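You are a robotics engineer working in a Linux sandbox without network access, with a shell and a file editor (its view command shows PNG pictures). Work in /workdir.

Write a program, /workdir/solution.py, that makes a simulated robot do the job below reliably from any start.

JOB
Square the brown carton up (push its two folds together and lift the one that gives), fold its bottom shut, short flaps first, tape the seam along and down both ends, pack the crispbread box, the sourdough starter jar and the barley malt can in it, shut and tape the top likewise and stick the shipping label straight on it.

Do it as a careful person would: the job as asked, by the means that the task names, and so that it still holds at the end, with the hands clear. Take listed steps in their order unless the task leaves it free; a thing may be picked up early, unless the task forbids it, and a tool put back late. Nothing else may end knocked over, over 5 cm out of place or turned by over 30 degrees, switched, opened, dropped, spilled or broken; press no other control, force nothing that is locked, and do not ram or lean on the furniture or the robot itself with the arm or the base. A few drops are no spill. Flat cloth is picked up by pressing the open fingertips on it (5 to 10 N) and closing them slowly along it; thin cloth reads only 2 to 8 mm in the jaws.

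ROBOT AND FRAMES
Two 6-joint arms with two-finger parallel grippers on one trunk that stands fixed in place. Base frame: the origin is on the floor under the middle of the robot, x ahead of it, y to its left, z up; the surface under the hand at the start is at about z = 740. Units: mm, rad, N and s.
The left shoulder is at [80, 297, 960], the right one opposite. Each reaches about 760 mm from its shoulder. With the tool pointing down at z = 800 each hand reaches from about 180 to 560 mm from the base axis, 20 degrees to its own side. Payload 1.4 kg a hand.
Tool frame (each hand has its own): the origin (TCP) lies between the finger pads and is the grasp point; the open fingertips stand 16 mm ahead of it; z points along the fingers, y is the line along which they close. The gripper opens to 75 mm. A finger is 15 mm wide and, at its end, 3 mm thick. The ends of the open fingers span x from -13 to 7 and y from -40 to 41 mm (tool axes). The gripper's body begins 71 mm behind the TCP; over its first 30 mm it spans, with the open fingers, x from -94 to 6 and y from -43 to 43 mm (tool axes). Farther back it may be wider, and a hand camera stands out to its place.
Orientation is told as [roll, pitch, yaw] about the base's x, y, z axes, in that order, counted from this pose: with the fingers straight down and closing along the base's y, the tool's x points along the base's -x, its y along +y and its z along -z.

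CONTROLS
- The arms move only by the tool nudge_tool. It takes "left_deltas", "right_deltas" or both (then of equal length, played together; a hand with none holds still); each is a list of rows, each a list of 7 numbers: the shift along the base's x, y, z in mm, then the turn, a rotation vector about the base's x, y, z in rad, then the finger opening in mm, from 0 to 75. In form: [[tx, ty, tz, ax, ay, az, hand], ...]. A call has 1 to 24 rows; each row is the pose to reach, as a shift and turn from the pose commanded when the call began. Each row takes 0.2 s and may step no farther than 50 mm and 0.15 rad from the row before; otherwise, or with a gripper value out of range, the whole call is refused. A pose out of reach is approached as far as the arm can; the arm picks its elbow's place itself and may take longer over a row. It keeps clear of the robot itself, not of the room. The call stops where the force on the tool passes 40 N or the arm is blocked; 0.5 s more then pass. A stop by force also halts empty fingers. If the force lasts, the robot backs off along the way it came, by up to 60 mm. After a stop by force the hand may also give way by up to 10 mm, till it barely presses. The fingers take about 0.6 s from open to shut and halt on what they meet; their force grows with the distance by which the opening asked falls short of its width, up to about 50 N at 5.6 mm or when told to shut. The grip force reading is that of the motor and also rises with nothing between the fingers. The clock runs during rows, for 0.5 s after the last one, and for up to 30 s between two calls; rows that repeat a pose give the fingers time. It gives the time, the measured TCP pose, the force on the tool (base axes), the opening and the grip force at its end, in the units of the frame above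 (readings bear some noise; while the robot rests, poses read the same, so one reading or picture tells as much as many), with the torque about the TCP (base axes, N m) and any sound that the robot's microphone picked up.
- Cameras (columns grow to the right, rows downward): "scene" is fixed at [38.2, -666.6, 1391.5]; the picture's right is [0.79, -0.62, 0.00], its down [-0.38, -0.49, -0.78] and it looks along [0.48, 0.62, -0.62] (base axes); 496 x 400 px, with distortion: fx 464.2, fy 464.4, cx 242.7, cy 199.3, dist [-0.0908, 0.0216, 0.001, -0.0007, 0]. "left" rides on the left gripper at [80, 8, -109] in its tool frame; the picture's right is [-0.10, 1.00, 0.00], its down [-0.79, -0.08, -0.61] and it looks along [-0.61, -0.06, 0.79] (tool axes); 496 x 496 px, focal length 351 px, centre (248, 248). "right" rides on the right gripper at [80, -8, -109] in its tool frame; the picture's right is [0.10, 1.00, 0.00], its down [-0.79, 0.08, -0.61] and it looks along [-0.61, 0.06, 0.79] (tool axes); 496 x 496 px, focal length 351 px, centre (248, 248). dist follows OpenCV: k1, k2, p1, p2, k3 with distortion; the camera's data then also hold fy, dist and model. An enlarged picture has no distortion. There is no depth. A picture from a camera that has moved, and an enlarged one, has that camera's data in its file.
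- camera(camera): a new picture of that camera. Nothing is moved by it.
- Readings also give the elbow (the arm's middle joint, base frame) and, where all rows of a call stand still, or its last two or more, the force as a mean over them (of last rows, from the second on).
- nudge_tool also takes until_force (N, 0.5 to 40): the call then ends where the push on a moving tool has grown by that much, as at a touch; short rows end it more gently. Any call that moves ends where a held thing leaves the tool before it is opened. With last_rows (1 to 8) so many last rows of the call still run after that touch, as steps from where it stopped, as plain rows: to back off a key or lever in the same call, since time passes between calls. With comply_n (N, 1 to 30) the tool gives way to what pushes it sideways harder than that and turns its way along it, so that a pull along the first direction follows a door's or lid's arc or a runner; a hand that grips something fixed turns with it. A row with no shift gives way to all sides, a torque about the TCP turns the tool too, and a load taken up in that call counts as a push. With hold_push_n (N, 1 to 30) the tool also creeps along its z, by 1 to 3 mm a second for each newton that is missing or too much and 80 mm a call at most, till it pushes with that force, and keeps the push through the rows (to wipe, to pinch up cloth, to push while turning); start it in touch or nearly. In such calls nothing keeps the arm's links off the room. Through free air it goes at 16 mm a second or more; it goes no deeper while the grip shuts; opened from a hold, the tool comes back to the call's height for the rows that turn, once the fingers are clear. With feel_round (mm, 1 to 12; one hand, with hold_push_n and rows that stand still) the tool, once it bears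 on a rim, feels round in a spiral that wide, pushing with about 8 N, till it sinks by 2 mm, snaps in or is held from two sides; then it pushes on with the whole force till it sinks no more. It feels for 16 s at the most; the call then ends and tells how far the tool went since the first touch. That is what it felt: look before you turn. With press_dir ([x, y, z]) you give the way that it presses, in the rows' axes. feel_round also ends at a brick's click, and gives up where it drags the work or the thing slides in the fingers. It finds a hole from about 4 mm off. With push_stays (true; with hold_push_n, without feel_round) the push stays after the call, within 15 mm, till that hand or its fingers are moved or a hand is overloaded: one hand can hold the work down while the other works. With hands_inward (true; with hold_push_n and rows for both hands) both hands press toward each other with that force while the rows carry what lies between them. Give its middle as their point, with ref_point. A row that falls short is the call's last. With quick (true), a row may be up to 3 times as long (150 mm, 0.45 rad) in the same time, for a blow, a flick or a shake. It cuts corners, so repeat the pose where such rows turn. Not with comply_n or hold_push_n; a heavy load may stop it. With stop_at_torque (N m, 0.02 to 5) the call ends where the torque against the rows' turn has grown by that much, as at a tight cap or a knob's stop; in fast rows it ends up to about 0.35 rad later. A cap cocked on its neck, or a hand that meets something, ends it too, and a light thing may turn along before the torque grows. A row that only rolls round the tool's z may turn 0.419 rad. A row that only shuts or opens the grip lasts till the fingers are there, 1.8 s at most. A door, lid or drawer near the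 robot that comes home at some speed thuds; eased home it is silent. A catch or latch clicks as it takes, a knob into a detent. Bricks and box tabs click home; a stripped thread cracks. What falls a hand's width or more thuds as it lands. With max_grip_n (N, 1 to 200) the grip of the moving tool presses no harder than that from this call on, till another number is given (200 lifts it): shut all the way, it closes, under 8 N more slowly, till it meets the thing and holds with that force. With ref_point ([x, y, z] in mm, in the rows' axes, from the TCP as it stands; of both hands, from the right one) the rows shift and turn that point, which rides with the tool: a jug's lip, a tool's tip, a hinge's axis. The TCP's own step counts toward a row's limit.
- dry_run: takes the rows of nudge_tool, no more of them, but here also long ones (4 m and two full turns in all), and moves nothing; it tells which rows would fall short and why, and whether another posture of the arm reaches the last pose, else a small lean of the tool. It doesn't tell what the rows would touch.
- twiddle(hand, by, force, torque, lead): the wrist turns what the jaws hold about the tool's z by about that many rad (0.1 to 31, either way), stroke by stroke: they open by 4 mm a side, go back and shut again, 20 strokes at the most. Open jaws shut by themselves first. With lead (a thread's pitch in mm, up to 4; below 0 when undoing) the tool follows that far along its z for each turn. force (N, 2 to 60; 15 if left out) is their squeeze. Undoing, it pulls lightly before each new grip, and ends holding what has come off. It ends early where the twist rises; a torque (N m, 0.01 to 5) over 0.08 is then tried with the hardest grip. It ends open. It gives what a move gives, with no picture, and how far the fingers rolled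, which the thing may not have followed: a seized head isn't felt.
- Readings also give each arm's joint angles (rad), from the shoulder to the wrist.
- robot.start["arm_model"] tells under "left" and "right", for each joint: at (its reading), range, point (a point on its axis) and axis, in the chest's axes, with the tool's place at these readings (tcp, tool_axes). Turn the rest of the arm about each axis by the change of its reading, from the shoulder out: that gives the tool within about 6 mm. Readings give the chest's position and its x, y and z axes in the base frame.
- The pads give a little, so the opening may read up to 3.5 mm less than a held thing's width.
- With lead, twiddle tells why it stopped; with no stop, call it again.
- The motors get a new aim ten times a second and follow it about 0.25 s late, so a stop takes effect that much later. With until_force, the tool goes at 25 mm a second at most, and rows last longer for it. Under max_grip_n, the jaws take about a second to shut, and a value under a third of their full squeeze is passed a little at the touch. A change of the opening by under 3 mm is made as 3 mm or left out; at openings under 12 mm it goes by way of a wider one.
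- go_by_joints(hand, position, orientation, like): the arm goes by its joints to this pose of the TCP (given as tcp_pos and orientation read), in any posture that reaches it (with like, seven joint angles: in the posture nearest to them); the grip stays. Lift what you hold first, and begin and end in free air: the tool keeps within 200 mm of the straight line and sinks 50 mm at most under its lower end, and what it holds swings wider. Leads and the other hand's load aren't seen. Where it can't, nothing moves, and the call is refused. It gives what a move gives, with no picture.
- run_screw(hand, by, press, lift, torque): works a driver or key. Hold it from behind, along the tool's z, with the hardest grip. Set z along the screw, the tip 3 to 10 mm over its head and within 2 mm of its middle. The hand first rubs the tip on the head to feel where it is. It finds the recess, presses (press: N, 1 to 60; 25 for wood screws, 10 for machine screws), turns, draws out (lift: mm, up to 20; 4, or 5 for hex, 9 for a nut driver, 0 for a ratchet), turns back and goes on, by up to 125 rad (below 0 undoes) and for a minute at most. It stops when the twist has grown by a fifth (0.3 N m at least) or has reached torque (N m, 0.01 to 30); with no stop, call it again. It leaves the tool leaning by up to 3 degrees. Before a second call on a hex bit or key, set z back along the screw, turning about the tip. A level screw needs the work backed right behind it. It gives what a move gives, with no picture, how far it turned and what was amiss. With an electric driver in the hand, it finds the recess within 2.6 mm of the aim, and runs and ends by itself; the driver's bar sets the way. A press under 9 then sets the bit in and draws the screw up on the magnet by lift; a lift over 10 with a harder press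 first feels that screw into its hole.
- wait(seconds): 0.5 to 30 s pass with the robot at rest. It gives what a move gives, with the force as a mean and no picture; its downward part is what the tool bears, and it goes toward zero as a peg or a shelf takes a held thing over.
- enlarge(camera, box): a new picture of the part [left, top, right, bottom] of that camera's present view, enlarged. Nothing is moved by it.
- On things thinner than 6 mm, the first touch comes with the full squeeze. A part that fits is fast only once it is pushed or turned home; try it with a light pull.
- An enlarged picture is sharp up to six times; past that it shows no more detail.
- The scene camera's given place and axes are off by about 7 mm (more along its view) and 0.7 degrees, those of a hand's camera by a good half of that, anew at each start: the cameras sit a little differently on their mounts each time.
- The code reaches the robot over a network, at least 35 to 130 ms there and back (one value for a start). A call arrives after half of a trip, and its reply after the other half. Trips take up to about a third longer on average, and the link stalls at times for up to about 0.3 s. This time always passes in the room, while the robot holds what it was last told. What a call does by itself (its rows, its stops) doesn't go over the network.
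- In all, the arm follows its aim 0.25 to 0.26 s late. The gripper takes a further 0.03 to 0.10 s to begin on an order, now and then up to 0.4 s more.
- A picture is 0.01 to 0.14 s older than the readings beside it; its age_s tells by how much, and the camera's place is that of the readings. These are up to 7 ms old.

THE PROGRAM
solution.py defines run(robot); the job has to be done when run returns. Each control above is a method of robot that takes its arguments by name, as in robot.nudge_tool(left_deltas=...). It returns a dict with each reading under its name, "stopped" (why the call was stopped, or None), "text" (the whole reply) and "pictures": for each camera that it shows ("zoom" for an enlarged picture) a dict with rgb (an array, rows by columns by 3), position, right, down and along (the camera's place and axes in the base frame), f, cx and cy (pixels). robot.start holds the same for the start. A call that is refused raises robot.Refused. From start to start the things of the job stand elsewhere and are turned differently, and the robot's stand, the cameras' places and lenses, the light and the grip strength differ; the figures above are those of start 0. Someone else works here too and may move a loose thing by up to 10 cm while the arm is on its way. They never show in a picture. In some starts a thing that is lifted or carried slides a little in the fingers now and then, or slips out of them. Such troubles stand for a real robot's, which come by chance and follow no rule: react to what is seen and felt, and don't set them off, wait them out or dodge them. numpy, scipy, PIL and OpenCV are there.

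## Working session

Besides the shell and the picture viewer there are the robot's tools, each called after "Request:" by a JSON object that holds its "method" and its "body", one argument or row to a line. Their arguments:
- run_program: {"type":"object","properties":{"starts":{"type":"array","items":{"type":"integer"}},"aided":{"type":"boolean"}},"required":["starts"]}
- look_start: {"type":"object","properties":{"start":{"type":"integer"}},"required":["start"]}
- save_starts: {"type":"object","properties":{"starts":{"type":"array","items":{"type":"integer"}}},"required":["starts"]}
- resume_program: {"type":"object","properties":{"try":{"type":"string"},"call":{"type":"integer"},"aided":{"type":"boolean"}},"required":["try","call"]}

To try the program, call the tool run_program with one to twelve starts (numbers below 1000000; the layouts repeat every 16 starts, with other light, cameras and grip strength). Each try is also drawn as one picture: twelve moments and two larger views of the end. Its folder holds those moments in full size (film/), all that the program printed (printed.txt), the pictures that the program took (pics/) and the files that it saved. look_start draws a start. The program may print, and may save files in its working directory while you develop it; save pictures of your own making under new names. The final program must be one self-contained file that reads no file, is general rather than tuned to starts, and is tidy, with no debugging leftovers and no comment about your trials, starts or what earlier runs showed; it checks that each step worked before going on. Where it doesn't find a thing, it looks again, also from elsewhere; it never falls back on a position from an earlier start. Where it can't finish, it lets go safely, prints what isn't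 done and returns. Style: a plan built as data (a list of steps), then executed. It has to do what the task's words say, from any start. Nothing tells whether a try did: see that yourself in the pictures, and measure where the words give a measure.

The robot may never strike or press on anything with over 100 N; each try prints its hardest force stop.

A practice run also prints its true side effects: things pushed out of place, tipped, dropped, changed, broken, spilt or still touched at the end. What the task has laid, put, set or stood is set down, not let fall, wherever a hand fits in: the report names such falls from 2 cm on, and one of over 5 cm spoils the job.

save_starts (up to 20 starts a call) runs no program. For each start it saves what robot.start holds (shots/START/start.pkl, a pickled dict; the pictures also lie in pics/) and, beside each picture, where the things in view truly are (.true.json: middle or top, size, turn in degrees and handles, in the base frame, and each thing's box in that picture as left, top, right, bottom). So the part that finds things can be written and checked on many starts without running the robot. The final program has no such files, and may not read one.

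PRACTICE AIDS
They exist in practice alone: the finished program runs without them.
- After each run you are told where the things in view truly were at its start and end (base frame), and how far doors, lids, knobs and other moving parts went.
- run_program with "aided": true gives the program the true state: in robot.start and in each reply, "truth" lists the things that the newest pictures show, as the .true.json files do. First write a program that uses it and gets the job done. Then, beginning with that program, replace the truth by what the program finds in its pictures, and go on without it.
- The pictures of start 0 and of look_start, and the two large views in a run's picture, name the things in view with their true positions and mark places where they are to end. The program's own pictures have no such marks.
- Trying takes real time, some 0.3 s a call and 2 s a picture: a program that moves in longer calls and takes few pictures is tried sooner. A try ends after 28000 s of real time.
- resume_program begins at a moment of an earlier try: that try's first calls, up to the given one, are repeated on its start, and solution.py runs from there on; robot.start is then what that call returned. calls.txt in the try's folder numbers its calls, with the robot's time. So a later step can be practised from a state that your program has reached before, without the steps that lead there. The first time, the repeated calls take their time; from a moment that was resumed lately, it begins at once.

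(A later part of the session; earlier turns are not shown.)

```bash
cd /workdir; cat src/75_flaps.py; cat dev/exp.py
```

```text
# ---------------------------------------------------------------- folding the flaps

# How far a flap is folded in, how far from its hinge it is pushed, and how hard.
LONG_FOLD = ((3, 66, 3), (15, 65, 5.5), (30, 63, 6), (45, 60, 6.5), (60, 56, 7.5), (75, 52, 9), (91, 50, 13))
SHORT_FOLD = ((10, 58, 3), (30, 57, 4), (50, 56, 5), (70, 55, 5.5), (90, 55, 6), (107, 55, 6.5))
LONG_REST, SHORT_REST = 49.0, 95.0


def on_flap(hinge, R, fold, radius, force=0.0, out=0.0, gap=0, local=TIP, pace=8, rest=0):
    """The Way that has a fingertip on the outside of a flap, or `out` from it."""
    outward = vec(-cos(fold), 0, sin(fold))
    point = hinge(radius * vec(sin(fold), 0, cos(fold)) + (CARD / 2 + 3 + out) * outward)
    return Way(placed(point, R, local), gap, -force * hinge.R @ outward, local, pace, rest)


def pinching(carton, wall, yaw):
    """Ways in which one finger folds a short flap in, the jaws press it back against its wall, and they leave it."""
    hinge = carton.hinge(carton.upper_end, wall)
    yaw += wrap(bearing(hinge.R[:, 1]) - yaw, 180)
    hinge, R = hinge.shifted(-25 * heading(yaw)), down(yaw, 10)
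    inner = np.sign(R[:, 1] @ hinge.R[:, 0]) * Y

    def way(fold, radius=55, force=0.0, gap=62, lean=10, **more):
        return on_flap(hinge, down(yaw, lean), fold, radius, force, gap=gap, local=TIP + (gap / 2 + 1.5) * inner, **more)

    folding = [way(0, 100, out=20, lean=20), way(0, 60, out=12, pace=15)] + [way(*station) for station in SHORT_FOLD]
    pressing = [way(124, force=7), way(140, force=4, gap=50), way(155, force=2, gap=38), way(167, gap=26),
                Way(placed(hinge((3.5, 0, -52)), R), 0, pace=8, rest=3)]
    leaving = [way(167, gap=26, rest=1), way(155, gap=38), way(140, gap=50), way(124), way(100), way(90, out=90, lean=20, pace=25)]
    return folding, pressing, leaving


def together(**ways):
    """Stages out of a list of Ways for each hand."""
    return [dict(zip(ways, stage)) for stage in zip(*ways.values())]


def with_flaps(carton, angle, walls):
    twin = carton.posed().doubting()
    twin.flaps[carton.upper_end, list(walls)] = angle
    return twin


def fold_short_flaps(bench):
    """Both hands crease the short flaps so far that they stay down."""
    arms = bench.arms

    def stages(carton, part):
        return together(**{hand: pinching(carton, carton.facing(s * Y), 0)[part] for hand, s in SIDE.items()})

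    arms.run(*approach(bench, lambda carton: stages(carton, 0))[1:])
    arms.run(*stages(bench.carton, 1), letting_go=True, max_grip_n=20)
    print('pinched', [arms.opening(hand) for hand in HANDS])
    arms.run(*stages(bench.carton, 2), letting_go=True)
    bench.inspect(with_flaps(bench.carton, SHORT_REST, (1, 3)).doubting(fold=5))


def on_long_flap(carton, hand, fold, radius, force=0.0, side=None, **more):
    """The Way that has a closed fingertip on the long flap of the hand's own side."""
    hinge = carton.hinge(carton.upper_end, carton.facing(SIDE[hand] * heading(SEAM + 90)))
    side = np.interp(fold, (45, 90), (8, 25)) if side is None else side
    return on_flap(hinge.shifted(-45 * heading(SEAM)), down(SEAM, 27, -SIDE[hand] * side), fold, radius, force, **more)


def long_folding(carton, hand):
    """Ways that fold that flap down."""
    return [on_long_flap(carton, hand, 0, 75, out=25), on_long_flap(carton, hand, 0, 66, out=8, pace=12),
            *[on_long_flap(carton, hand, *station) for station in LONG_FOLD]]


def fold_second_long_flap(bench):
    """The right fingertip keeps its flap and the carton down while the left one folds; then both leave."""
    carton = bench.carton
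    pushes = long_folding(carton, 'left')
    pin = on_long_flap(carton, 'right', 91, 50, 16)
    pins = [Way(pin.pose, 0, pin.force - 0.5 * level(push.force, 0)) for push in pushes]
    bench.arms.run(*together(left=pushes, right=pins)[1:])
    bench.arms.run(*[{hand: on_long_flap(carton, hand, fold, radius, force, 25, out=out) for hand in HANDS}
                     for fold, radius, force, out in ((88, 50, 6, 0), (70, 50, 3, 0), (55, 52, 0, 0), (45, 55, 0, 10), (35, 65, 0, 40))])
    carton = with_flaps(carton, LONG_REST, (0, 2))
    bench.inspect(carton.doubting(fold=3, flaps=[(carton.upper_end, wall) for wall in (0, 2)]))


def fold_long_flaps(bench):
    """One after the other; for the first, the left fingertip backs the carton low on its own flap."""
    def stages(carton):
        stops = [on_long_flap(carton, 'left', 0, 75, 0, 33, out=25), on_long_flap(carton, 'left', 0, 30, 0, 33, out=8, pace=12)]
        stops += [on_long_flap(carton, 'left', 2, 30, force * cos(fold), 33) for fold, _, force in LONG_FOLD]
        return together(left=stops, right=long_folding(carton, 'right'))

    bench.arms.run(*approach(bench, stages)[1:], {'left': on_long_flap(bench.carton, 'left', 0, 35, 0, 33, out=12)})
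    fold_second_long_flap(bench)


def on_far_flap(carton, fold, radius=55, force=0.0, lean=None, **more):
    """The Way that has the closed left fingertips on the far short flap, left of where the right long flap lands."""
    hinge = carton.hinge(TOP, carton.facing(heading(SEAM))).shifted(25 * heading(SEAM + 90))
    return on_flap(hinge, down(SEAM - 70, lean or np.interp(fold, (30, 90), (24, 10))), fold, radius, force, **more)


def fold_top_flaps(bench):
    """The goods leave room to crease only the near short flap; the left hand keeps the far one down for the long flap."""
    arms = bench.arms

    def near(carton):
        return pinching(carton, carton.facing(-heading(SEAM)), SEAM + 90)

    def folding(carton):
        far = [on_far_flap(carton, 0, 100, lean=35, out=20), on_far_flap(carton, 0, 60, out=12, pace=15)]
        far += [on_far_flap(carton, *station) for station in SHORT_FOLD[:3] + 3 * ((42, 56, 2),)]
        return together(right=near(carton)[0], left=far)

    arms.run(*approach(bench, folding)[1:])
    carton = bench.carton
    arms.run(*together(right=near(carton)[1]), letting_go=True, max_grip_n=20)
    print('pinched', arms.opening('right'))
    arms.run(*[{'left': on_far_flap(carton, *station)} for station in ((55, 54, 5), (72, 52, 6), (90, 50, 7), (106, 50, 14))])
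    arms.run(*together(right=near(carton)[2]), letting_go=True)
    carton = bench.put(with_flaps(carton, 100, (1, 3)))
    ways = long_folding(carton, 'right')
    bench.go({'right': ways[0]})
    arms.run(*together(right=ways[1:-2]))
    arms.run({'left': on_far_flap(carton, 90, 50)}, {'left': on_far_flap(carton, 90, 50, out=70, pace=20)})
    arms.run(*together(right=ways[-2:]))
    carton = bench.put(with_flaps(carton, 90, [carton.facing(heading(SEAM - 90))]))
    bench.go({'left': long_folding(carton, 'left')[0]})
    fold_second_long_flap(bench)
def run(robot):
    go_on(robot, '063_start4', 17, [PLAN[14], TELL, PLAN[15], TELL, SPLIT, PLAN[16], TELL])
```

```bash
cd /workdir; cat src/20_arms.py
```

```text
# ---------------------------------------------------------------- moving the arms

STIFFNESS = vec(80, 80, 80, 10, 10, 10)
FRICTION = vec(6.5, 11, 17.5, 21.5, 19.5, 15.5) / 1000
LOAD_FRICTION = vec(0, 1.7, 0, 0, 0, 0) / 1000
SAG = vec(0, 0.55, 0.45, 0, 0, 0) / 1000
FLEX = vec(0, 0.8, 0.6, 5, 9, 9) / 1000
PLAY = vec(3, 0.8, 0.6, 2.1, 3, 2.5) / 1000
NO_FORCE = np.zeros(3)
# Unknown errors. For each arm: six joint zeros, its foot's shift and turn, its camera's shift and turn.
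ERROR_SLOT = {'left': slice(0, 18), 'right': slice(18, 36), 'scene': slice(36, 42)}
ERROR_SIZE = np.r_[2 * [0.015, 0.015, 0.015, 0.05, 0.035, 0.04, 2, 2, 2, 0.004, 0.004, 0.001,
                        3, 3, 3, 0.006, 0.006, 0.006], 5, 5, 5, 0.008, 0.008, 0.008]


def first_errors():
    """The errors to start from and their covariance; the joint zeros cancel at the middle of the work space."""
    errors, mixing = np.zeros(len(ERROR_SIZE)), np.eye(len(ERROR_SIZE))
    for hand in HANDS:
        at = ERROR_SLOT[hand].start
        errors[at + 8], errors[at + 10] = -3.0, -0.015
        middle = joints_for(hand, Pose((375, 250 * SIDE[hand], 900), DOWN))[0]
        mixing[at + 6:at + 9, at:at + 6] = -jacobian(hand, middle)[:3]
    return errors, mixing @ np.diag(ERROR_SIZE ** 2) @ mixing.T


def displaced(pose, error):
    return Pose(pose.p + error[:3], from_rotvec(error[3:]) @ pose.R)


def footing(hand, errors):
    """How the whole arm is displaced."""
    return displaced(Pose(FOOT[hand]), errors[ERROR_SLOT[hand]][6:12]) * Pose(-FOOT[hand])


def true_tool(hand, q, errors):
    return footing(hand, errors) * tool_at(hand, q + errors[ERROR_SLOT[hand]][:6])


class Trouble(Exception):
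    """A step has not worked."""


class Way:
    """A pose that a hand passes, with its finger gap there and the force that it gives at the tool point `at`."""

    def __init__(self, pose, gap=None, force=NO_FORCE, at=TIP, pace=35.0, rest=0):
        self.pose, self.gap, self.force, self.at, self.pace, self.rest = pose, gap, force, at, pace, rest

    def toward(self, other, share, gap):
        weights = vec((1 - share) * norm(self.force), share * norm(other.force)) + 1e-9
        return Way(self.pose.toward(other.pose, share), gap, self.force + share * (other.force - self.force),
                   weights @ [self.at, other.at] / weights.sum())


class Load:
    """What a hand carries: its weight, its middle of mass and balls that cover it, in tool axes."""

    def __init__(self, weight=0.0, middle=NO_FORCE, balls=()):
        self.weight, self.middle, self.balls = weight, middle, np.reshape(balls, (-1, 4))


class Arms:
    """Moves both hands to true poses, allowing for the joints' errors, friction and give."""

    def __init__(self, robot):
        self.robot = robot
        self.reply = robot.start
        self.errors, self.doubt = first_errors()
        self.load = {hand: Load() for hand in HANDS}
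        self.gap = {hand: float(np.clip(self.reply[hand + '_finger_gap'], 0, 75)) for hand in HANDS}
        self.sent, self.goal, self.drag, self.trim = {}, {}, {}, {}
        self.adrift = set()
        self.heard = ''
        for hand in HANDS:
            self.take_stock(hand)

    def take_stock(self, hand):
        """The hand is commanded to where it is."""
        self.sent[hand] = self.reading(hand)
        self.drag[hand], self.trim[hand] = np.zeros(6), np.zeros(6)
        self.goal[hand] = Way(self.sent[hand])
        self.goal[hand] = Way(self.pose(hand))

    def call(self, control, **arguments):
        reply = getattr(self.robot, control)(**arguments)
        if 'left_tcp_pos' in reply:
            self.reply = reply
        if control not in ('camera', 'enlarge'):
            self.heard += ' '.join(re.findall(r'heard: (.*)', reply['text'])) + ' '
        return reply

    def reading(self, hand):
        angles = Rotation.from_euler('xyz', self.reply[hand + '_orientation'])
        return Pose(self.reply[hand + '_tcp_pos'], angles.as_matrix() @ DOWN)

    def opening(self, hand):
        return self.reply[hand + '_finger_gap']

    def force(self, hand):
        return np.array(self.reply[hand + '_wrist_force'], float)

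    def effort(self, hand, q, way):
        """Joint torques for the load and the push."""
        load = self.load[hand]
        return joint_torques(hand, q, load.weight * Z, load.middle) + joint_torques(hand, q, way.force, way.at)

    def give(self, hand, way):
        """How far the command has to lie beyond the pose for the load and the push."""
        q = joints_for(hand, way.pose)[0]
        return jacobian(hand, q)[:3] @ (self.effort(hand, q, way) / STIFFNESS)

    def bent_joints(self, hand):
        """The joint angles as read, with the links' bend but without the zeros' errors."""
        q = joints_for(hand, self.reading(hand))[0]
        return q - FLEX * (own_weight(hand, q) + self.effort(hand, q, self.goal[hand])) - PLAY * self.drag[hand]

    def pose(self, hand):
        return true_tool(hand, self.bent_joints(hand), self.errors)

    def joints(self, hand, pose):
        return joints_for(hand, footing(hand, self.errors).inv() * pose)

    def tip(self, hand):
        return self.pose(hand)(TIP)

    def aim(self, hand):
        return self.goal[hand].pose

    def on_tool(self, hand, gap=None):
        gap = max(self.gap[hand], self.opening(hand)) if gap is None else gap
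        return np.vstack([hand_balls(hand, gap), self.load[hand].balls])

    def command_for(self, hand, q, way, drag):
        effort, weight = self.effort(hand, q, way), own_weight(hand, q)
        q = (q - self.errors[ERROR_SLOT[hand]][:6] + self.trim[hand] + FLEX * (weight + effort) + SAG * weight
             + effort / STIFFNESS + drag * (FRICTION + LOAD_FRICTION * np.abs(weight + effort) + PLAY))
        return np.clip(q, JOINT_RANGE[:, 0] + 0.01, JOINT_RANGE[:, 1] - 0.01)

    def spread(self, stages):
        """Cuts stages (each a dict of hand: Way) into short steps."""
        last, gaps, steps = dict(self.goal), dict(self.gap), []
        for stage in stages:
            count = 1
            for hand, way in stage.items():
                shift, angle = last[hand].pose.gap_to(way.pose)
                push = norm(self.give(hand, way) - self.give(hand, Way(way.pose, None, last[hand].force, last[hand].at)))
                count = max(count, math.ceil(max(shift / way.pace, angle / min(0.13, 0.04 + way.pace / 400), push / 22) - 0.01))
                gaps[hand] = gaps[hand] if way.gap is None else way.gap
            for i in range(count + max(way.rest for way in stage.values())):
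                share = min(1.0, (i + 1) / count)
                steps.append({hand: last[hand].toward(way, share, gaps[hand]) for hand, way in stage.items()})
            last.update(stage)
        return steps

    def first_of(self, steps):
        """As many steps as one call takes: a push that grows much within a call would count as a blocked arm."""
        before = {hand: self.give(hand, self.goal[hand]) for hand in HANDS}
        for count, step in enumerate(steps[1:24], 1):
            if any(norm(self.give(hand, way) - before[hand]) > 45 for hand, way in step.items()):
                return steps[:count]
        return steps[:24]

    def rows_for(self, steps):
        """For each row and each hand that it moves: the pose to command, the Way and the joints' drag."""
        sent, drag, rows = dict(self.sent), dict(self.drag), []
        joints = {hand: self.joints(hand, self.aim(hand))[0] for hand in HANDS}
        for number, step in enumerate(steps):
            wanted, count = {}, 1
            for hand, way in step.items():
                q, room = self.joints(hand, way.pose)
                if room < -0.2:
                    raise Trouble(f'the {hand} hand cannot reach {way.pose.p.round()}')
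                drag[hand] = np.clip(drag[hand] + (q - joints[hand]) / 0.002, -1, 1)
                joints[hand] = q
                wanted[hand] = tool_at(hand, self.command_for(hand, q, way, drag[hand]))
                shift, angle = sent[hand].gap_to(wanted[hand])
                count = max(count, math.ceil(max(shift / 49, angle / 0.147)))
            rows += [(number, {hand: (sent[hand].toward(wanted[hand], (i + 1) / count), step[hand], drag[hand])
                               for hand in step}) for i in range(count)]
            sent.update(wanted)
        return rows

    def deltas(self, hand, rows):
        """The hand's rows for the robot, and its state after each of them."""
        sent, way = self.sent[hand], self.goal[hand]
        states = [(sent, Way(way.pose, self.gap[hand], way.force, way.at), self.drag[hand])]
        for _, row in rows:
            states.append(row.get(hand, states[-1]))
        return [[*map(float, pose.p - sent.p), *map(float, rotvec(pose.R @ sent.R.T)), float(way.gap)]
                for pose, way, _ in states[1:]], states

    def run(self, *stages, letting_go=False, **options):
        """Takes the hands through the stages. With letting_go it goes on when something leaves the fingers."""
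        steps, shortfalls = self.spread(stages), 0
        while steps:
            rows = self.rows_for(self.first_of(steps))
            while len(rows) > 24:
                rows = [row for row in rows if row[0] < rows[24][0]] or rows[:24]
            moves = {hand: self.deltas(hand, rows) for hand in HANDS if any(hand in row for _, row in rows)}
            reply = self.call('nudge_tool', **{hand + '_deltas': move[0] for hand, move in moves.items()}, **options)
            short = {hand: (int(row), float(by)) for hand, row, by in
                     re.findall(r'(\w+) hand out of reach.*?row (\d+).*?short by ([\d.]+)', reply['text'])}
            last = [int(row) for row in re.findall(r'row (\d+)', reply['stopped'] or '')]
            last = min(last + [row for row, _ in short.values()] + [len(rows)])
            for hand, (_, states) in moves.items():
                self.sent[hand], self.goal[hand], self.drag[hand] = states[last]
                self.gap[hand] = self.goal[hand].gap
                if reply['stopped']:
                    self.take_stock(hand)
                elif hand in short:
                    step = states[last - 1][0].gap_to(self.sent[hand])[0]
                    self.sent[hand] = self.sent[hand].toward(states[last - 1][0], short[hand][1] / max(step, short[hand][1], 1))
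                    self.adrift.add(hand)
            if reply['stopped'] and not (letting_go and 'left the tool' in reply['stopped']):
                self.adrift.update(moves)
                raise Trouble(reply['stopped'].split(';')[0])
            shortfalls += bool(short)
            if shortfalls > 6:
                raise Trouble('the arms cannot go that way')
            steps = steps[rows[last - 1][0] + 1:]

    def grip(self, hand, gap, **options):
        way = self.goal[hand]
        self.run({hand: Way(way.pose, gap, way.force, way.at, rest=2)}, letting_go=True, **options)

    def settle(self, *hands):
        """In free air: takes out the error that the joints' friction has left."""
        for _ in range(2):
            hands = [hand for hand in hands if norm(self.tip(hand) - self.aim(hand)(TIP)) > 2]
            for hand in hands:
                miss = self.joints(hand, self.aim(hand))[0] - self.joints(hand, self.pose(hand))[0]
                miss = np.where(np.abs(miss) > 0.0025, miss, 0).clip(-0.02, 0.02)
                self.trim[hand] = self.trim[hand] + np.where(miss * self.drag[hand] < 0, miss / 2, miss)
                self.drag[hand] = np.where(miss, np.sign(miss), self.drag[hand])
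            if hands:
                self.run({hand: Way(self.aim(hand), rest=1) for hand in hands})

    def regain(self):
        """In free air: makes sure again of the commanded pose after rows that fell short."""
        for hand in sorted(self.adrift):
            self.take_stock(hand)
            pose = self.sent[hand]
            try:
                self.call('go_by_joints', hand=hand, position=list(map(float, pose.p)),
                          orientation=list(map(float, Rotation.from_matrix(pose.R @ DOWN).as_euler('xyz'))),
                          like=list(map(float, self.reply[hand + '_joint angles'])))
            except self.robot.Refused:
                continue
            self.adrift.discard(hand)


# ---------------------------------------------------------------- free ways through the room

BODY = [(Pose((45, 0, 780)), vec(115, 425, 88)), (Pose((30, 0, 880)), vec(70, 400, 25))] \
    + [(Pose(FOOT[hand]), vec(62, 62, 60)) for hand in HANDS]
HOME = {hand: Pose((235, 325 * SIDE[hand], 965), down(-12 * SIDE[hand], 3)) for hand in HANDS}


def block(pose, low, high):
    """A box as its middle's pose and its half sizes."""
    return pose * Pose((vec(*low) + high) / 2), (vec(*high) - low) / 2


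def off_block(middles, radii, pose, half):
    out = np.abs(pose.inv()(middles)) - half
    return (np.linalg.norm(np.maximum(out, 0), axis=-1) + np.minimum(out.max(-1), 0) - radii).min(-1)


def off_balls(middles, radii, others, other_radii):
    apart = np.linalg.norm(middles[..., :, None, :] - others[..., None, :, :], axis=-1)
    return (apart - radii[:, None] - other_radii).min((-1, -2))


def joint_line(stations):
    """Joint angles in small steps through the stations."""
    line = [stations[0]]
    for start, end in zip(stations, stations[1:]):
        count = max(1, math.ceil(np.max(np.abs(end - start) / vec(0.07, 0.07, 0.07, 0.1, 0.1, 0.12))))
        line += [start + (end - start) * (i + 1) / count for i in range(count)]
    return np.array(line)


class Router:
    """Finds ways for the hands that keep clear of the blocks, the robot's body and each other."""

    MARGIN = 22.0
    ARM_MARGIN = 18.0

    def __init__(self, arms, blocks):
        self.arms, self.blocks = arms, blocks

    def clearance(self, hand, q, other=None, gap=None):
        """Free distance (mm) at joint angles q; `other` are the other arm's."""
        on_tool = self.arms.on_tool(hand, gap)
        middles, radii = arm_balls(hand, q, on_tool)
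        n = len(on_tool)
        free = [off_block(middles, radii, *b) for b in self.blocks]
        free += [off_block(middles[..., :n, :], radii[:n], *b) for b in BODY]
        free.append(off_balls(middles[..., :n, :], radii[:n], middles[..., n:n + 7, :], radii[n:n + 7]))
        if other is not None:
            others = arm_balls(OTHER[hand], other, self.arms.on_tool(OTHER[hand]))
            free.append(off_balls(middles, radii, *others) - self.ARM_MARGIN)
        return np.min(free, 0)

    def between(self, joints):
        """Free distance (mm) between the two arms at these joint angles."""
        return off_balls(*[part for hand, q in joints.items() for part in arm_balls(hand, q, self.arms.on_tool(hand))])

    def shortfall(self, hand, line, other):
        """By how much a line comes nearer to things than the margin, or than its own ends do."""
        free = self.clearance(hand, line, other)
        tips = arm_chain(hand, line)[2]
        wanted = np.full(len(line), self.MARGIN)
        for end in (0, -1):
            wanted = np.minimum(wanted, free[end] - 2 + 0.2 * np.linalg.norm(tips - tips[end], axis=1))
        return float(np.max(wanted - free))

    def line(self, hand, start, end, other=None):
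        def raised(q, height):
            pose = tool_at(hand, q)
            for shift in (height * Z, height * Z - 0.3 * height * pose.R[:, 2], -height * pose.R[:, 2]):
                lifted, room = joints_for(hand, pose.shifted(shift))
                if room > 0.03:
                    return lifted
            return np.clip(q - vec(0, height / 400, 0, 0, 0, 0), *JOINT_RANGE.T)

        firsts = [[]] + [[raised(start, height)] for height in (50, 110, 180)]
        lasts = [[]] + [[raised(end, height)] for height in (50, 110, 180)]
        dice = np.random.default_rng(0)
        middles = [[], [joints_for(hand, HOME[hand])[0]]]
        middles += [[np.clip((start + end) / 2 - vec(0, 0.2, 0, 0, 0, 0) + dice.normal(0, 0.35, 6),
                             JOINT_RANGE[:, 0] + 0.1, JOINT_RANGE[:, 1] - 0.1)] for _ in range(25)]
        lines = sorted((joint_line([start] + a + b + c + [end]) for a in firsts for b in middles for c in lasts),
                       key=len)
        best = None
        for line in lines:
            short = self.shortfall(hand, line, other)
            if best is None or short < best[0]:
                best = short, line
            if short <= 0:
                break
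        return best

    def stages(self, targets, pace):
        """Stages that bring the hands to their target poses: together if that is safe, else in turn."""
        starts = {hand: joints_for(hand, self.arms.aim(hand))[0] for hand in HANDS}
        ends = {hand: joints_for(hand, pose)[0] for hand, pose in targets.items()}
        for hand, pose in targets.items():
            if joints_for(hand, pose)[1] < -0.1:
                raise Trouble(f'the {hand} hand cannot reach {pose.p.round()}')
        plans = []
        if len(targets) == 2:
            lines = {hand: self.line(hand, starts[hand], ends[hand])[1] for hand in HANDS}
            shares = np.linspace(0, 1, max(len(line) for line in lines.values()))
            lines = {hand: np.column_stack([np.interp(shares, np.linspace(0, 1, len(line)), q) for q in line.T])
                     for hand, line in lines.items()}
            plans.append((max(self.shortfall(hand, lines[hand], lines[OTHER[hand]]) for hand in HANDS),
                          [{hand: lines[hand][i] for hand in HANDS} for i in range(1, len(shares))]))
        for order in itertools.permutations(targets):
            if not plans or min(short for short, _ in plans) > 0:
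                now, worst, plan = dict(starts), -math.inf, []
                for hand in order:
                    if plan:
                        worst = max(worst, min(self.between(starts), self.between(ends), 40.0) - self.between(now))
                    short, line = self.line(hand, starts[hand], ends[hand], now[OTHER[hand]])
                    now[hand], worst, plan = ends[hand], max(worst, short), plan + [{hand: q} for q in line[1:]]
                plans.append((worst, plan))
        short, plan = min(plans, key=lambda p: p[0])
        if short > self.MARGIN:
            raise Trouble('there is no free way for the hands')
        return [{hand: Way(tool_at(hand, q), pace=pace) for hand, q in step.items()} for step in plan]
```

```bash
cd /workdir; cat src/40_things.py src/50_bench.py; cat dev/tail.py
```

```text
# ---------------------------------------------------------------- the things

class Thing:
    """A rigid thing on the table: coloured convex parts and the box that bounds it, in its own axes."""

    least_match = 0.45
    plane = np.eye(3)

    def __init__(self, name, shapes, low, high, period, balls=(), weight=0.0, squeeze=20, handle=None):
        self.name, self.shapes, self.low, self.high = name, shapes, vec(*low), vec(*high)
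        self.period, self.round_one = period, period == 0
        self.balls, self.weight, self.squeeze = np.array(balls, float), weight, squeeze
        self.grip_y, self.width = handle or (0.0, 2 * self.high[1])
        self.girth = 2 * float(np.sum(self.high[:2] - self.low[:2]))
        self.spread = vec(30, 30, 0.01 if self.round_one else 15)
        self.pose = Pose((0, 0, TABLE - self.low[2]))

    def moved(self, pose):
        twin = object.__new__(type(self))
        twin.__dict__.update(self.__dict__, pose=pose)
        return twin

    def varied(self, values):
        return self.moved(self.pose.turned(self.plane[:, 2], values[2]).shifted(self.plane[:, :2] @ values[:2]))

    def between(self, tool):
        """The thing, given in tool axes, as it may lie between the jaws of a tool with that pose."""
        twin = self.moved(tool * self.pose)
        twin.plane, twin.spread, twin.least_match = tool.R[:, [2, 0, 1]], vec(12, 12, 8), 0.25
        return twin

    def parts(self):
        return [(kind, self.pose(corners)) for kind, corners in self.shapes]

    def block(self):
        return block(self.pose, self.low, self.high)

    def blocks(self):
        return [self.block()]

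    def footprint(self):
        """Points round the box that bounds it, just above the table."""
        pose, half = self.block()
        corners = pose(CORNERS * half)
        return np.array([level(a + share * (b - a), TABLE + 5) for a, b in itertools.combinations(corners, 2)
                         for share in (0, 0.25, 0.5, 0.75, 1)])


JAR = Thing('sourdough starter jar', [('green', drum_corners((0, 0), 27, 24, 36))],
            (-27, -27, -36), (27, 27, 36), 0, [(0, 0, z, 29) for z in (-12, 14)], 1.5)
CAN = Thing('barley malt can', [('red', drum_corners((0, 0), 26, -33, 33)), ('blank', drum_corners((0, 0), 28, 33, 41))],
            (-26, -26, -35), (26, 26, 35), 0, [(0, 0, z, 28) for z in (-12, 14)], 1.5)
CRISPBREAD = Thing('crispbread box', [('blue', box_corners((-55, -24, -33), (55, 24, 33)))],
                   (-55, -24, -33), (55, 24, 33), 180, [(x, 0, z, 28) for x in (-33, 0, 33) for z in (-11, 13)], 1.0)
GOODS = (CRISPBREAD, JAR, CAN)

# The tape gun's axes: x toward its nose, y toward its blade, z up as it lies.
HANDLE_Y, ROLLER = -18.3, vec(140, -47, 0)
GUN = Thing('tape gun', [('red', box_corners((-153, HANDLE_Y - 10, -16), (-27, HANDLE_Y + 10, 16))),
                         ('orange', drum_corners((36, 10), 52.5, -24, 24))], (-153, -62, -29), (153, 63, 29), 360,
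            [(x, HANDLE_Y, 0, 19) for x in range(-137, -20, 28)] + [(36, 10, 0, 57), (95, -25, 0, 30), (132, -40, 0, 27)],
            4.4, 200, (HANDLE_Y, 20.0))

# The feeder's x points from the label's free end to its far end; the label's middle is its origin.
FEEDER = Thing('label feeder', [('dark', box_corners((-22, -59, -75), (84, 59, -1))),
                                ('pale', box_corners((-26, -38, -0.1), (57, 38, 0))),
                                ('blank', box_corners((-60, -42, -3), (-22, 42, 1)))], (-57, -60, -75), (85, 60, 1), 360)

LONG, WIDE, CARD, FLAP = 220.0, 150.0, 3.5, 75.0
LONG_WALL, SHORT_WALL = 50.7, 47.0
BOTTOM, TOP = 0, 1


class Carton(Thing):
    """Axes: x along the long walls, y from the bottom to the top. Walls 0 and 2 are long, 1 and 3 short.

    `fold` is the angle between the walls, `flaps[end, wall]` how far each flap is folded in.
    """

    def __init__(self):
        self.name, self.girth, self.period, self.round_one = 'carton', 1100.0, 360, False
        self.pose, self.fold, self.flaps = Pose(), 2.0, np.zeros((2, 4))
        self.loose, self.spread = [], vec(30, 30, 10, 0.01)

    def posed(self, pose=None, fold=None):
        """The carton so placed, resting on the table."""
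        twin = self.moved(self.pose if pose is None else pose)
        twin.fold, twin.flaps = self.fold if fold is None else fold, self.flaps.copy()
        twin.pose = twin.pose.shifted((TABLE - twin.pose(twin.slabs())[..., 2].min()) * Z)
        return twin

    def doubting(self, fold=0.01, flaps=(), by=15.0):
        """The carton with its fold and these flaps to be measured too."""
        twin = self.moved(self.pose)
        twin.loose, twin.spread = list(flaps), vec(30, 30, 10, fold, *[by] * len(flaps))
        return twin

    def varied(self, values):
        twin = self.posed(super().varied(values).pose, self.fold + values[3])
        for flap, change in zip(self.loose, values[4:]):
            twin.flaps[flap] += change
        return twin

    def creases(self):
        slope = WIDE / 2 * vec(cos(self.fold), 0, sin(self.fold))
        return np.array([a * LONG / 2 * X + b * slope for a, b in ((-1, -1), (1, -1), (1, 1), (-1, 1))])

    def slabs(self):
        """Corners of the four walls, each followed by its bottom flap and its top flap."""
        creases, slabs, shares = self.creases(), [], (CORNERS + 1) / 2
        for wall in range(4):
            start, span = creases[wall], creases[(wall + 1) % 4] - creases[wall]
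            along, half = unit(span), SHORT_WALL if wall % 2 else LONG_WALL
            out = vec(along[2], 0, -along[0])
            slabs.append(start - half * Y + shares @ [span, 2 * half * Y, CARD * out])
            for end, up in ((BOTTOM, -Y), (TOP, Y)):
                c, s = cos(self.flaps[end, wall]), sin(self.flaps[end, wall])
                face = c * out + s * up
                slabs.append(start + 3 * along + half * up + CARD / 2 * (out - face)
                             + shares @ [span - 6 * along, FLAP * (c * up - s * out), CARD * face])
        return np.array(slabs)

    def hinge(self, end, wall):
        """The middle of a flap's hinge; x points into the carton and z along the open flap."""
        start, finish = self.creases()[[wall, (wall + 1) % 4]]
        along, up = unit(finish - start), Y if end == TOP else -Y
        inward = vec(-along[2], 0, along[0])
        return self.pose * Pose((start + finish - CARD * inward) / 2 + (SHORT_WALL if wall % 2 else LONG_WALL) * up,
                                np.column_stack([inward, np.cross(up, inward), up]))

    def facing(self, direction, walls=range(4)):
        """The wall whose outside looks most nearly that way."""
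        return min(walls, key=lambda wall: self.hinge(TOP, wall).R[:, 0] @ direction)

    @property
    def upper_end(self):
        return TOP if self.pose.R[2, 1] > 0 else BOTTOM

    def lid(self):
        """The middle of the shut upper end; x points along the seam toward the robot."""
        return lying(*(self.pose.p + (LONG_WALL + CARD / 2) * Z), 180 + wrap(self.pose.yaw, 180))

    def floor(self):
        """The middle of the floor inside; x points along the long walls away from the robot."""
        return lying(*level(self.pose.p, TABLE + 2 * CARD + 1), wrap(self.pose.yaw, 180))

    def parts(self):
        return [('card', corners) for corners in self.pose(self.slabs())]

    def block(self):
        corners = self.slabs().reshape(-1, 3)
        return block(self.pose, corners.min(0), corners.max(0))

    def blocks(self):
        """One block for each wall and flap."""
        parts = []
        for corners in self.pose(self.slabs()):
            sides = corners[[4, 2, 1]] - corners[0]
            sizes = np.linalg.norm(sides, axis=1)
            parts.append((Pose(corners.mean(0), sides.T / sizes), sizes / 2))
        return parts


# ---------------------------------------------------------------- the work bench

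LOOKOUT = {hand: Pose((330, 290 * SIDE[hand], 1035), down(-3 * SIDE[hand], 20)) for hand in HANDS}
# Postures (x, y, z, yaw, lean, side, as for the left hand) from which the cameras show the arms' errors.
POSTURES = ((400, 150, 1020, -25, 16, 0), (430, 140, 900, -85, 5, 0), (440, 170, 930, 20, 5, -40),
            (330, 110, 880, -35, 35, 0), (470, 150, 900, -110, -5, 25))


def mirrored(x, y, z, yaw, lean, side):
    return {hand: Pose((x, y * s, z), down(yaw * s, lean, side * s)) for hand, s in SIDE.items()}


def still(stage):
    """The stage without its forces."""
    return {hand: Way(way.pose, way.gap, pace=way.pace) for hand, way in stage.items()}


class Bench:
    """What is known of the table and the things on it, with the means to look at them and to get about."""

    def __init__(self, robot):
        self.arms = Arms(robot)
        self.eyes = Eyes(self.arms)
        self.things = {}
        self.edge = self.ends = self.site = self.flat_site = self.gun_home = None
        self.held = {}
        self.packed = {}

    @property
    def carton(self):
        return self.things['carton']

    def put(self, thing):
        self.things[thing.name] = thing
        return thing

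    def hold(self, hand, thing, pose):
        """The hand has the thing at about that pose in tool axes, centred and squared by the jaws."""
        self.things.pop(thing.name, None)
        if not thing.round_one:
            across = pose.R[:, 1] * np.sign(pose.R[1, 1])
            pose = Pose(R=from_rotvec(np.cross(across, Y))) * pose
        pose = pose.shifted(-pose(thing.grip_y * Y)[1] * Y)
        middle = pose(20 * X if thing.name == GUN.name else 0 * X)
        if hand not in self.held:
            self.arms.goal[hand] = Way(self.arms.aim(hand), None, -thing.weight * Z, middle)
        self.held[hand] = thing.moved(pose)
        self.arms.load[hand] = Load(thing.weight, middle, np.column_stack([pose(thing.balls[:, :3]), thing.balls[:, 3]]))

    def release(self, hand, pose=None):
        thing, way, load = self.held.pop(hand), self.arms.goal[hand], self.arms.load[hand]
        self.arms.goal[hand] = Way(way.pose, None, way.force + load.weight * Z, load.middle)
        self.arms.load[hand] = Load()
        if pose is not None:
            self.put(thing.moved(pose))

    def look_in_hand(self, hand, cameras):
        """Measures how the held thing lies between the jaws."""
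        thing = self.held[hand]
        if abs(self.arms.opening(hand) + 1.5 - thing.width) > 7:
            self.release(hand, self.arms.pose(hand) * thing.pose)
            raise Trouble(f'the {thing.name} has left the fingers')
        views = [self.eyes.hand_view(camera) for camera in cameras]
        found = self.eyes.fit(thing.between(self.arms.pose(hand)), views, (16, 12, 8, 5, 3, 2), learn=False)
        if found:
            self.hold(hand, thing, self.arms.pose(hand).inv() * found.pose)
        return self.held[hand]

    def lift(self, hand, height):
        self.arms.run({hand: Way(self.arms.aim(hand).shifted(height * Z), pace=8, rest=1)})

    def blocks(self, without=()):
        """The table, what stands beside and behind it, and the things on it."""
        if self.ends is None:
            room = (((150, -900, 0), (1200, 900, 830)), ((0, 450, 0), (1200, 900, 2000)),
                    ((0, -900, 0), (1200, -450, 920)), ((620, -900, 0), (1200, 900, 1200)))
            return [block(Pose(), *corners) for corners in room]
        right, left = self.ends
        room = (((self.edge - 10, -900, 0), (1200, 900, TABLE - 10)), ((0, left + 110, 0), (1200, 1200, 2000)),
                ((0, -1200, 0), (1200, right - 100, 910)))
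        leaflet = block(Pose((max(630, self.edge + 370), 0, TABLE), turn(Y, 26)), (0, -270, -100), (300, 380, 320))
        return [block(Pose(), *corners) for corners in room] + [leaflet] + \
            [part for name, thing in self.things.items() if name not in without for part in thing.blocks()]

    def ease(self, stages, without=()):
        """The least free distance (mm) that these stages leave, a joint near its end counting as little."""
        router, worst = Router(self.arms, self.blocks(without)), 60.0
        for stage in stages:
            joints = {hand: joints_for(hand, way.pose) for hand, way in stage.items()}
            for hand, (q, room) in joints.items():
                other = joints[OTHER[hand]][0] if len(joints) == 2 else None
                worst = min(worst, 150 * room - 5)
                if room > 0:
                    worst = min(worst, router.clearance(hand, q, other, stage[hand].gap))
        return float(worst)

    def go(self, targets, pace=45.0):
        """Brings hands through free air to their targets, each a pose or a Way. Fingers shut first and open last."""
        arms = self.arms
        arms.regain()
        ways = {hand: target if isinstance(target, Way) else Way(target) for hand, target in targets.items()}
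        for idle in set(HANDS) - set(ways) - set(self.held):
            joints = {hand: joints_for(hand, ways.get(hand, arms.goal[hand]).pose)[0] for hand in HANDS}
            if not arms.goal[idle].force.any() and Router(arms, []).between(joints) < 22:
                ways[idle] = Way(HOME[idle])
        arms.trim.update({hand: np.zeros(6) for hand in ways})
        shutting = {hand: Way(arms.aim(hand), way.gap, rest=2) for hand, way in ways.items()
                    if way.gap is not None and way.gap < arms.gap[hand] - 3}
        if shutting:
            arms.run(shutting, letting_go=True)
        stages = Router(arms, self.blocks()).stages({hand: way.pose for hand, way in ways.items()}, pace)
        arms.run(*stages, {hand: Way(way.pose, way.gap, rest=1) for hand, way in ways.items()})

    def watching(self, hands, point, distance):
        """A free stage in which the hands' cameras have a point well in view."""
        def choices(hand):
            for rise, swing in itertools.product((50, 40, 62), (20, 0, 40, -20, -40)):
                yaw = bearing(point - FOOT[hand]) - swing * SIDE[hand]
                R = down(yaw, 70 - rise)
                eye = point + distance * (sin(rise) * Z - cos(rise) * heading(yaw))
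                yield Way(Pose(eye - R @ vec(80, 0, -109), R), 75)

        best = [sorted(choices(hand), key=lambda way: -min(30.0, self.ease([{hand: way}])))[:6] for hand in hands]
        return max((dict(zip(hands, ways)) for ways in itertools.product(*best)),
                   key=lambda stage: min(30.0, self.ease([stage])))

    def views(self, thing, hands):
        views = [self.eyes.hand_view(hand) for hand in hands]
        return views + [self.eyes.scene_view(thing.pose.p, 150 + thing.girth / 2.5)]

    def find(self, thing, views):
        """The thing wherever on the table these views show it, or None."""
        taken = [other.block() for name, other in self.things.items() if name != thing.name]
        taken.append(block(Pose(), (0, -900, 0), ((self.edge or 300) + 10, 900, 1000)))
        turns = [0] if thing.round_one else np.arange(0, thing.period, 8)
        best = None
        for guess in self.eyes.patches(thing, views, taken):
            guess = self.eyes.search(guess, views[:7], min(100.0, thing.girth / 7), turns, 9)
            found = self.eyes.fit(guess, views, (20, 14, 10, 7, 5, 3, 2), learn=False)
            if found and (best is None or found.match > best.match):
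                best = found
            if best and best.match > 0.65:
                break
        return best

    def measure(self, thing, views):
        """The thing where it was expected or near there, or None."""
        found = self.eyes.fit(thing, views, learn=False)
        if found is None or found.match < 0.65:
            turns = [0] if thing.round_one else np.arange(-40, 41, 8)
            other = self.eyes.fit(self.eyes.search(thing, views, 126, turns, 9), views, learn=False)
            if other and (found is None or other.match > found.match + 0.05):
                found = other
        return found and self.eyes.fit(found, views, (3, 2))

    def look(self, thing, hands=HANDS):
        """Measures a thing from where the hands are; if that fails, they look again from elsewhere."""
        found = self.measure(thing, self.views(thing, hands))
        free = [hand for hand in HANDS if hand not in self.held]
        for poses in (LOOKOUT, mirrored(*POSTURES[0]), HOME):
            if found is None:
                self.go({hand: Way(poses[hand], 75) for hand in free})
                views = [self.eyes.hand_view(hand) for hand in free] + [self.eyes.scene_view(vec(480, 0, TABLE), 1100)]
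                found = self.measure(thing, views) or self.find(thing, views)
        if found is None:
            raise Trouble(f'the {thing.name} is not to be seen')
        return self.put(found)

    def inspect(self, carton=None):
        """The free hands stand back and measure the carton."""
        carton = carton or self.carton
        self.put(carton)
        free = [hand for hand in HANDS if hand not in self.held]
        self.go(self.watching(free, carton.pose.p, 330))
        return self.look(carton, free)


def calibrate(bench, views):
    """Finds the flat carton, and from it the errors of the arms and cameras."""
    arms, eyes, reaches = bench.arms, bench.eyes, (35, 25, 18, 12, 8, 5, 3, 2, 2)
    slots = np.array([(-35, side * y, 4.5) for side in (1, -1) for y in range(60, 120, 5)])
    for guess in list(eyes.patches(Carton().posed(), views[:5], [])):
        arms.errors, arms.doubt = first_errors()
        carton = eyes.fit(eyes.search(guess, views[2:5], 96, np.arange(0, 180, 6), 12), views, reaches)
        if carton and carton.match > 0.65:
            poses = [carton.pose.turned(Z, angle) for angle in (0, 180)]
            carton = carton.posed(min(poses, key=lambda pose: np.nanmean(eyes.shade(views, pose(slots), 'light'))))
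            arms.errors, arms.doubt = first_errors()
            return eyes.fit(carton, views, reaches) or carton
    raise Trouble('the flat carton is not to be seen')


def survey(bench):
    """Finds everything on the table, and the errors of the arms and cameras."""
    eyes, views = bench.eyes, []
    bench.things, bench.ends = {}, None
    for poses in (LOOKOUT, HOME, *[mirrored(*posture) for posture in POSTURES]):
        bench.go({hand: Way(pose, 75) for hand, pose in poses.items()})
        views += [eyes.hand_view(hand) for hand in HANDS]
        if poses is HOME:
            views.append(eyes.scene_view(vec(480, 0, TABLE), 1100))
    bench.go(HOME)
    bench.put(calibrate(bench, views))
    lines = np.array([[(x, y, TABLE) for y in range(-400, 400, 10)] for x in range(170, 420, 5)])
    light = np.array([eyes.shade([view], lines, 'light') for view in views])
    steps = np.nanmean(np.abs(light[:, 2:] - light[:, :-2]).clip(0, 0.1), (0, 2))
    bench.edge = float(lines[1 + np.nanargmax(steps), 0, 0])
    for thing in (GUN, FEEDER, *GOODS):
        found = bench.find(thing, views)
        if found is None:
            raise Trouble(f'the {thing.name} is not to be seen')
        views.append(eyes.scene_view(found.pose.p, 150 + thing.girth / 4))
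        bench.put(eyes.fit(found, views, (5, 3, 2)) or found)
    sides = np.concatenate([thing.footprint()[:, 1] for thing in bench.things.values()])
    bench.ends = sides.min(), sides.max()
    bench.site = vec(max(450.0, bench.edge + 95), 0, TABLE)
    bench.gun_home = bench.things[GUN.name].pose


# ================================================================ DEV ONLY
import pickle, sys, time, glob, os, traceback
np.set_printoptions(precision=1, suppress=True, linewidth=170)
sys.modules.setdefault(__name__, sys.modules.get(__name__) or type(sys)(__name__))
class Dev:
    n = 0; truth = {}; seen = set(); log = []; t0 = time.time(); arms = None
def f1(v): return '[' + ' '.join('%.1f' % x for x in np.ravel(v)) + ']'
def note(r):
    Dev.seen = set()
    for t in r.get('truth') or []:
        k = t['name'].replace('brown carton ', ''); Dev.truth[k] = t; Dev.seen.add(k)
_call = Arms.call
def call(self, control, **kw):
    Dev.arms = self
    r = _call(self, control, **kw); Dev.n += 1; note(r)
    for l in r['text'].split('\n'):
        if control not in ('camera', 'enlarge') and l.strip() and not l.startswith(('clock', 'left_', 'right_', 'chest', 'right joints allow', 'left joints allow', 'truth', 'stops so')): print(f'  [{Dev.n}] >>', l[:170])
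    return r
Arms.call = call
_rows = Arms.rows_for
def rows_for(self, steps):
    for h in HANDS:
        rooms = [joints_for(h, s[h].pose) for s in steps if h in s]
        if rooms and min(r for _, r in rooms) < 0.0: q, r = min(rooms, key=lambda a: a[1]); print(f'  !! {h} room {r:.2f} q', ' '.join('%.2f' % x for x in q))
    return _rows(self, steps)
Arms.rows_for = rows_for
class Pick(pickle.Pickler):
    def reducer_override(self, o):
        return NotImplemented
    def persistent_id(self, o):
        if isinstance(o, type) and o.__name__ in globals() and globals()[o.__name__] is o and o.__module__ == __name__: return o.__name__
        if Dev.arms is not None and o is Dev.arms.robot: return 'ROBOT'
class Unpick(pickle.Unpickler):
    def persistent_load(self, k): return Dev.robot if k == 'ROBOT' else globals()[k]
def dump(o, path):
    with open(path, 'wb') as f: Pick(f).dump(o)
def undump(path):
    return Unpick(open(path, 'rb')).load()
def view_state(self):
    d = dict(self.__dict__); d['maps'] = {}; d['rgb'] = np.round(self.rgb - 4).clip(0, 255).astype(np.uint8); return d
def view_set(self, d):
    self.__dict__.update(d); self.rgb = self.rgb.astype(np.float32) + 4
View.__getstate__ = view_state; View.__setstate__ = view_set
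def show(tag='', hands=HANDS):
    a = Dev.arms
    for h in hands:
        m = a.pose(h); g = a.aim(h)
        print(f"[{Dev.n}] {tag} {h[0]} tip={f1(m(TIP))} e={f1(m.p - g.p)} eR={f1(np.degrees(rotvec(m.R @ g.R.T)))} F={f1(a.force(h))} gap={a.opening(h)}")
def true_carton():
    t = Dev.truth; k = [k for k in ('back wall', 'left wall', 'right wall') if k in Dev.seen]
    if not k: return None
    ey = -unit(t[k[0]]['axis']); ex = None
    for f, sg in (('back bottom flap', 1), ('front bottom flap', -1), ('back top flap', -1), ('front top flap', 1)):
        if f in Dev.seen: ex = sg * unit(t[f]['axis'])
    if ex is None: return None
    ex = unit(ex - ey * (ex @ ey)); R = np.column_stack([ex, ey, np.cross(ex, ey)])
    a = t[k[0]]['now'] if k[0] != 'back wall' else 180 - t[k[0]]['now']
    off = {'back wall': vec(75 * cos(a), 0, 75 * sin(a) + 1.75), 'left wall': vec(-110 - 1.75 * sin(a), 0, 1.75 * cos(a)), 'right wall': vec(110 + 1.75 * sin(a), 0, -1.75 * cos(a))}[k[0]]
    return Pose(vec(*t[k[0]]['centre']) - R @ off, R), a
def box(tag=''):
    t = Dev.truth; T = true_carton()
    s = ' '.join(f"{''.join(w[0] for w in k.split())}={t[k]['now']:.0f}{'' if k in Dev.seen else '?'}" for k in sorted(t) if 'now' in t[k] and 'flap' in k and abs(t[k]['now']) > 3)
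    print(f"[{Dev.n}] {tag} true", (f"{f1(T[0].p)} ex{(T[0].R[:,0]*100).round().astype(int)} ey{(T[0].R[:,1]*100).round().astype(int)} yaw {T[0].yaw:.1f} fold {T[1]:.0f}" if T else '-'), s)
def true_of(name):
    for k, t in Dev.truth.items():
        if name in k and 'goal' not in k and 'centre' in t: return f"{t['centre']} y{t.get('yaw')} t{t.get('tilt')}{'' if k in Dev.seen else '(old)'}"
def draw(thing, views, errors):
    out = []
    for v in views:
        im = np.ascontiguousarray((v.rgb - 4).clip(0, 255).astype(np.uint8)); e = v.eye(errors)
        for th in (thing if isinstance(thing, list) else [thing]):
            o = Outline(v, e, th.parts(), 4.0)
            for p in o.uv:
                if 0 <= p[0] < im.shape[1] and 0 <= p[1] < im.shape[0]: cv2.circle(im, (int(p[0]), int(p[1])), 1, (0, 255, 0), -1)
        s = 496 / max(im.shape[:2]); im = cv2.resize(im, None, fx=s, fy=s); c = np.zeros((496, 496, 3), np.uint8); c[:im.shape[0], :im.shape[1]] = im[:496, :496]; out.append(c)
    return out
def sheet(ims, path='/workdir/tmp/a.png', cols=4, scale=1.0):
    cols = min(cols, len(ims)); ims = ims + [0 * ims[0]] * (-len(ims) % cols)
    W = np.vstack([np.hstack(ims[i:i + cols]) for i in range(0, len(ims), cols)])
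    cv2.imwrite(path, cv2.resize(W, None, fx=scale, fy=scale, interpolation=cv2.INTER_AREA)[:, :, ::-1])
def begin(robot):
    sys.stdout = open('log.txt', 'w', buffering=1); Dev.robot = robot; Dev.t0 = time.time(); note(robot.start)
Dev.split = False; Dev.sheets = True; Dev.mock = False
def truth_line(th):
    if th.name == 'carton':
        T = true_carton(); s = f"carton {f1(th.pose.p)} yaw {th.pose.yaw:.1f} fold {th.fold:.0f} flaps {th.flaps.round().astype(int).tolist()}"
        if T: s += f" | err {f1(th.pose.p - T[0].p)} {np.degrees(th.pose.gap_to(T[0])[1]):.1f}deg fold {T[1]:.0f} " + ' '.join(f"{''.join(w[0] for w in k.split()[:2])}={t['now']:.0f}{'' if k in Dev.seen else '?'}" for k, t in sorted(Dev.truth.items()) if 'now' in t and 'flap' in k and abs(t['now']) > 3)
        return s
    k = {'tape gun': 'red tape gun', 'label feeder': 'shipping label'}.get(th.name, th.name); t = Dev.truth.get(k)
    return f"{th.name} {f1(th.pose.p)} yaw {th.pose.yaw:.1f}" + (f" | err {f1(th.pose.p - t['centre'])} yaw {t.get('yaw')} tilt {t.get('tilt')}{'' if k in Dev.seen else ' (old)'}" if t else '')
_measure = Bench.measure
def measure(self, thing, views, *a, **k):
    r = _measure(self, thing, views, *a, **k)
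    print(f'[{Dev.n}] see', (truth_line(r) + f' m={r.match:.2f} moved {r.pose.gap_to(thing.pose)[0]:.0f}') if r else f'{thing.name} NOT FOUND; expected ' + truth_line(thing))
    if Dev.sheets: sheet(draw(r or thing, views, self.arms.errors), f'see{Dev.n:03d}.jpg', scale=0.8)
    return r
Bench.measure = measure
_lih = Bench.look_in_hand
def look_in_hand(self, hand, cameras):
    before = self.held[hand].pose; fit = self.eyes.fit; got = []
    def spy(thing, views, *a, **k): r = fit(thing, views, *a, **k); got.extend([r, thing, views]); return r
    self.eyes.fit = spy
    try: r = _lih(self, hand, cameras)
    finally: del self.eyes.fit
    w = r.moved(self.arms.pose(hand) * r.pose)
    print(f'[{Dev.n}] in {hand}', truth_line(w), 'my tilt %.1f' % np.degrees(np.arccos(w.pose.R[2, 2])), 'grip at', f1(r.pose.inv().p), 'change', f1(r.pose.p - before.p), f1(np.degrees(rotvec(r.pose.R @ before.R.T))), 'm=%.2f doubt %s' % (got[0].match, f1(got[0].doubt)) if got[0] else 'NOT FOUND', 'gap', self.arms.opening(hand))
    if Dev.sheets: sheet(draw(w, got[2], self.arms.errors), f'see{Dev.n:03d}.jpg', scale=0.8)
    return r
Bench.look_in_hand = look_in_hand
_run = Arms.run
def run_stages(self, *stages, **k):
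    contact = any(norm(w.force) > 0 for s in stages for w in s.values())
    if Dev.split and contact and len(stages) > 1:
        for s in stages: _run(self, s, **k); show('', list(s)); box(true_of('tape gun') if 'left' in s and self.load['left'].weight > 4 else '')
    else:
        try: _run(self, *stages, **k)
        finally:
            if not Dev.mock and (contact or Dev.split or len(stages) < 4): show('', [h for h in HANDS if any(h in s for s in stages)])
Arms.run = run_stages
def refresh(bench):
    for proto in (GUN, FEEDER, *GOODS):
        for th in [*bench.things.values(), *bench.held.values(), *bench.packed.values()]:
            if th.name == proto.name: th.__dict__.update(proto.__dict__, pose=th.pose)
def dev_plan(robot, resume=None, stop=99, plan=None):
    begin(robot); first = 0
    if resume:
        first = resume[1]; bench, Dev.n, Dev.truth = undump(glob.glob(f'/workdir/runs/{resume[0]}*/step{first}.pkl')[0]); Dev.arms = bench.arms
        refresh(bench)
    else: bench = Bench(robot); Dev.arms = bench.arms
    plan = plan or PLAN
    for k in range(first, min(stop, len(plan)) + 1):
        bench.arms.reply = {a: b for a, b in bench.arms.reply.items() if a != 'pictures'}
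        dump((bench, Dev.n, Dev.truth), f'step{k}.pkl')
        print(f"== step {k} after call {Dev.n} clock {bench.arms.reply['clock']} real {time.time() - Dev.t0:.0f}", plan[k][0] if k < len(plan) else 'END')
        if k == min(stop, len(plan)): break
        try: plan[k][1](bench, **plan[k][2])
        except Exception: print(traceback.format_exc()[-900:]); break
        if k == 0:
            print('edge', bench.edge, 'ends', f1(bench.ends))
            for th in bench.things.values(): print('  ', truth_line(th), 'm=%.2f' % th.match)
    return bench
def tell(b):
    for g in GOODS:
        t = Dev.truth.get(g.name); print('   ', g.name, f1(b.carton.floor().inv()(vec(*t['centre']))), true_of(g.name))
    box()
    sheet(sum([draw(b.carton, [b.eyes.hand_view(h)], b.arms.errors) for h in HANDS], []) + draw(b.carton, [b.eyes.scene_view(b.carton.pose.p, 400)], b.arms.errors), f'see{Dev.n:03d}.jpg', scale=0.8)
TELL = ('tell', tell, {}); SPLIT = ('split', lambda b: setattr(Dev, 'split', True), {}); UNSPLIT = ('unsplit', lambda b: setattr(Dev, 'split', False), {})
def go_on(robot, run, k, steps): return dev_plan(robot, resume=(run, k), plan=[TELL] * k + list(steps))
```

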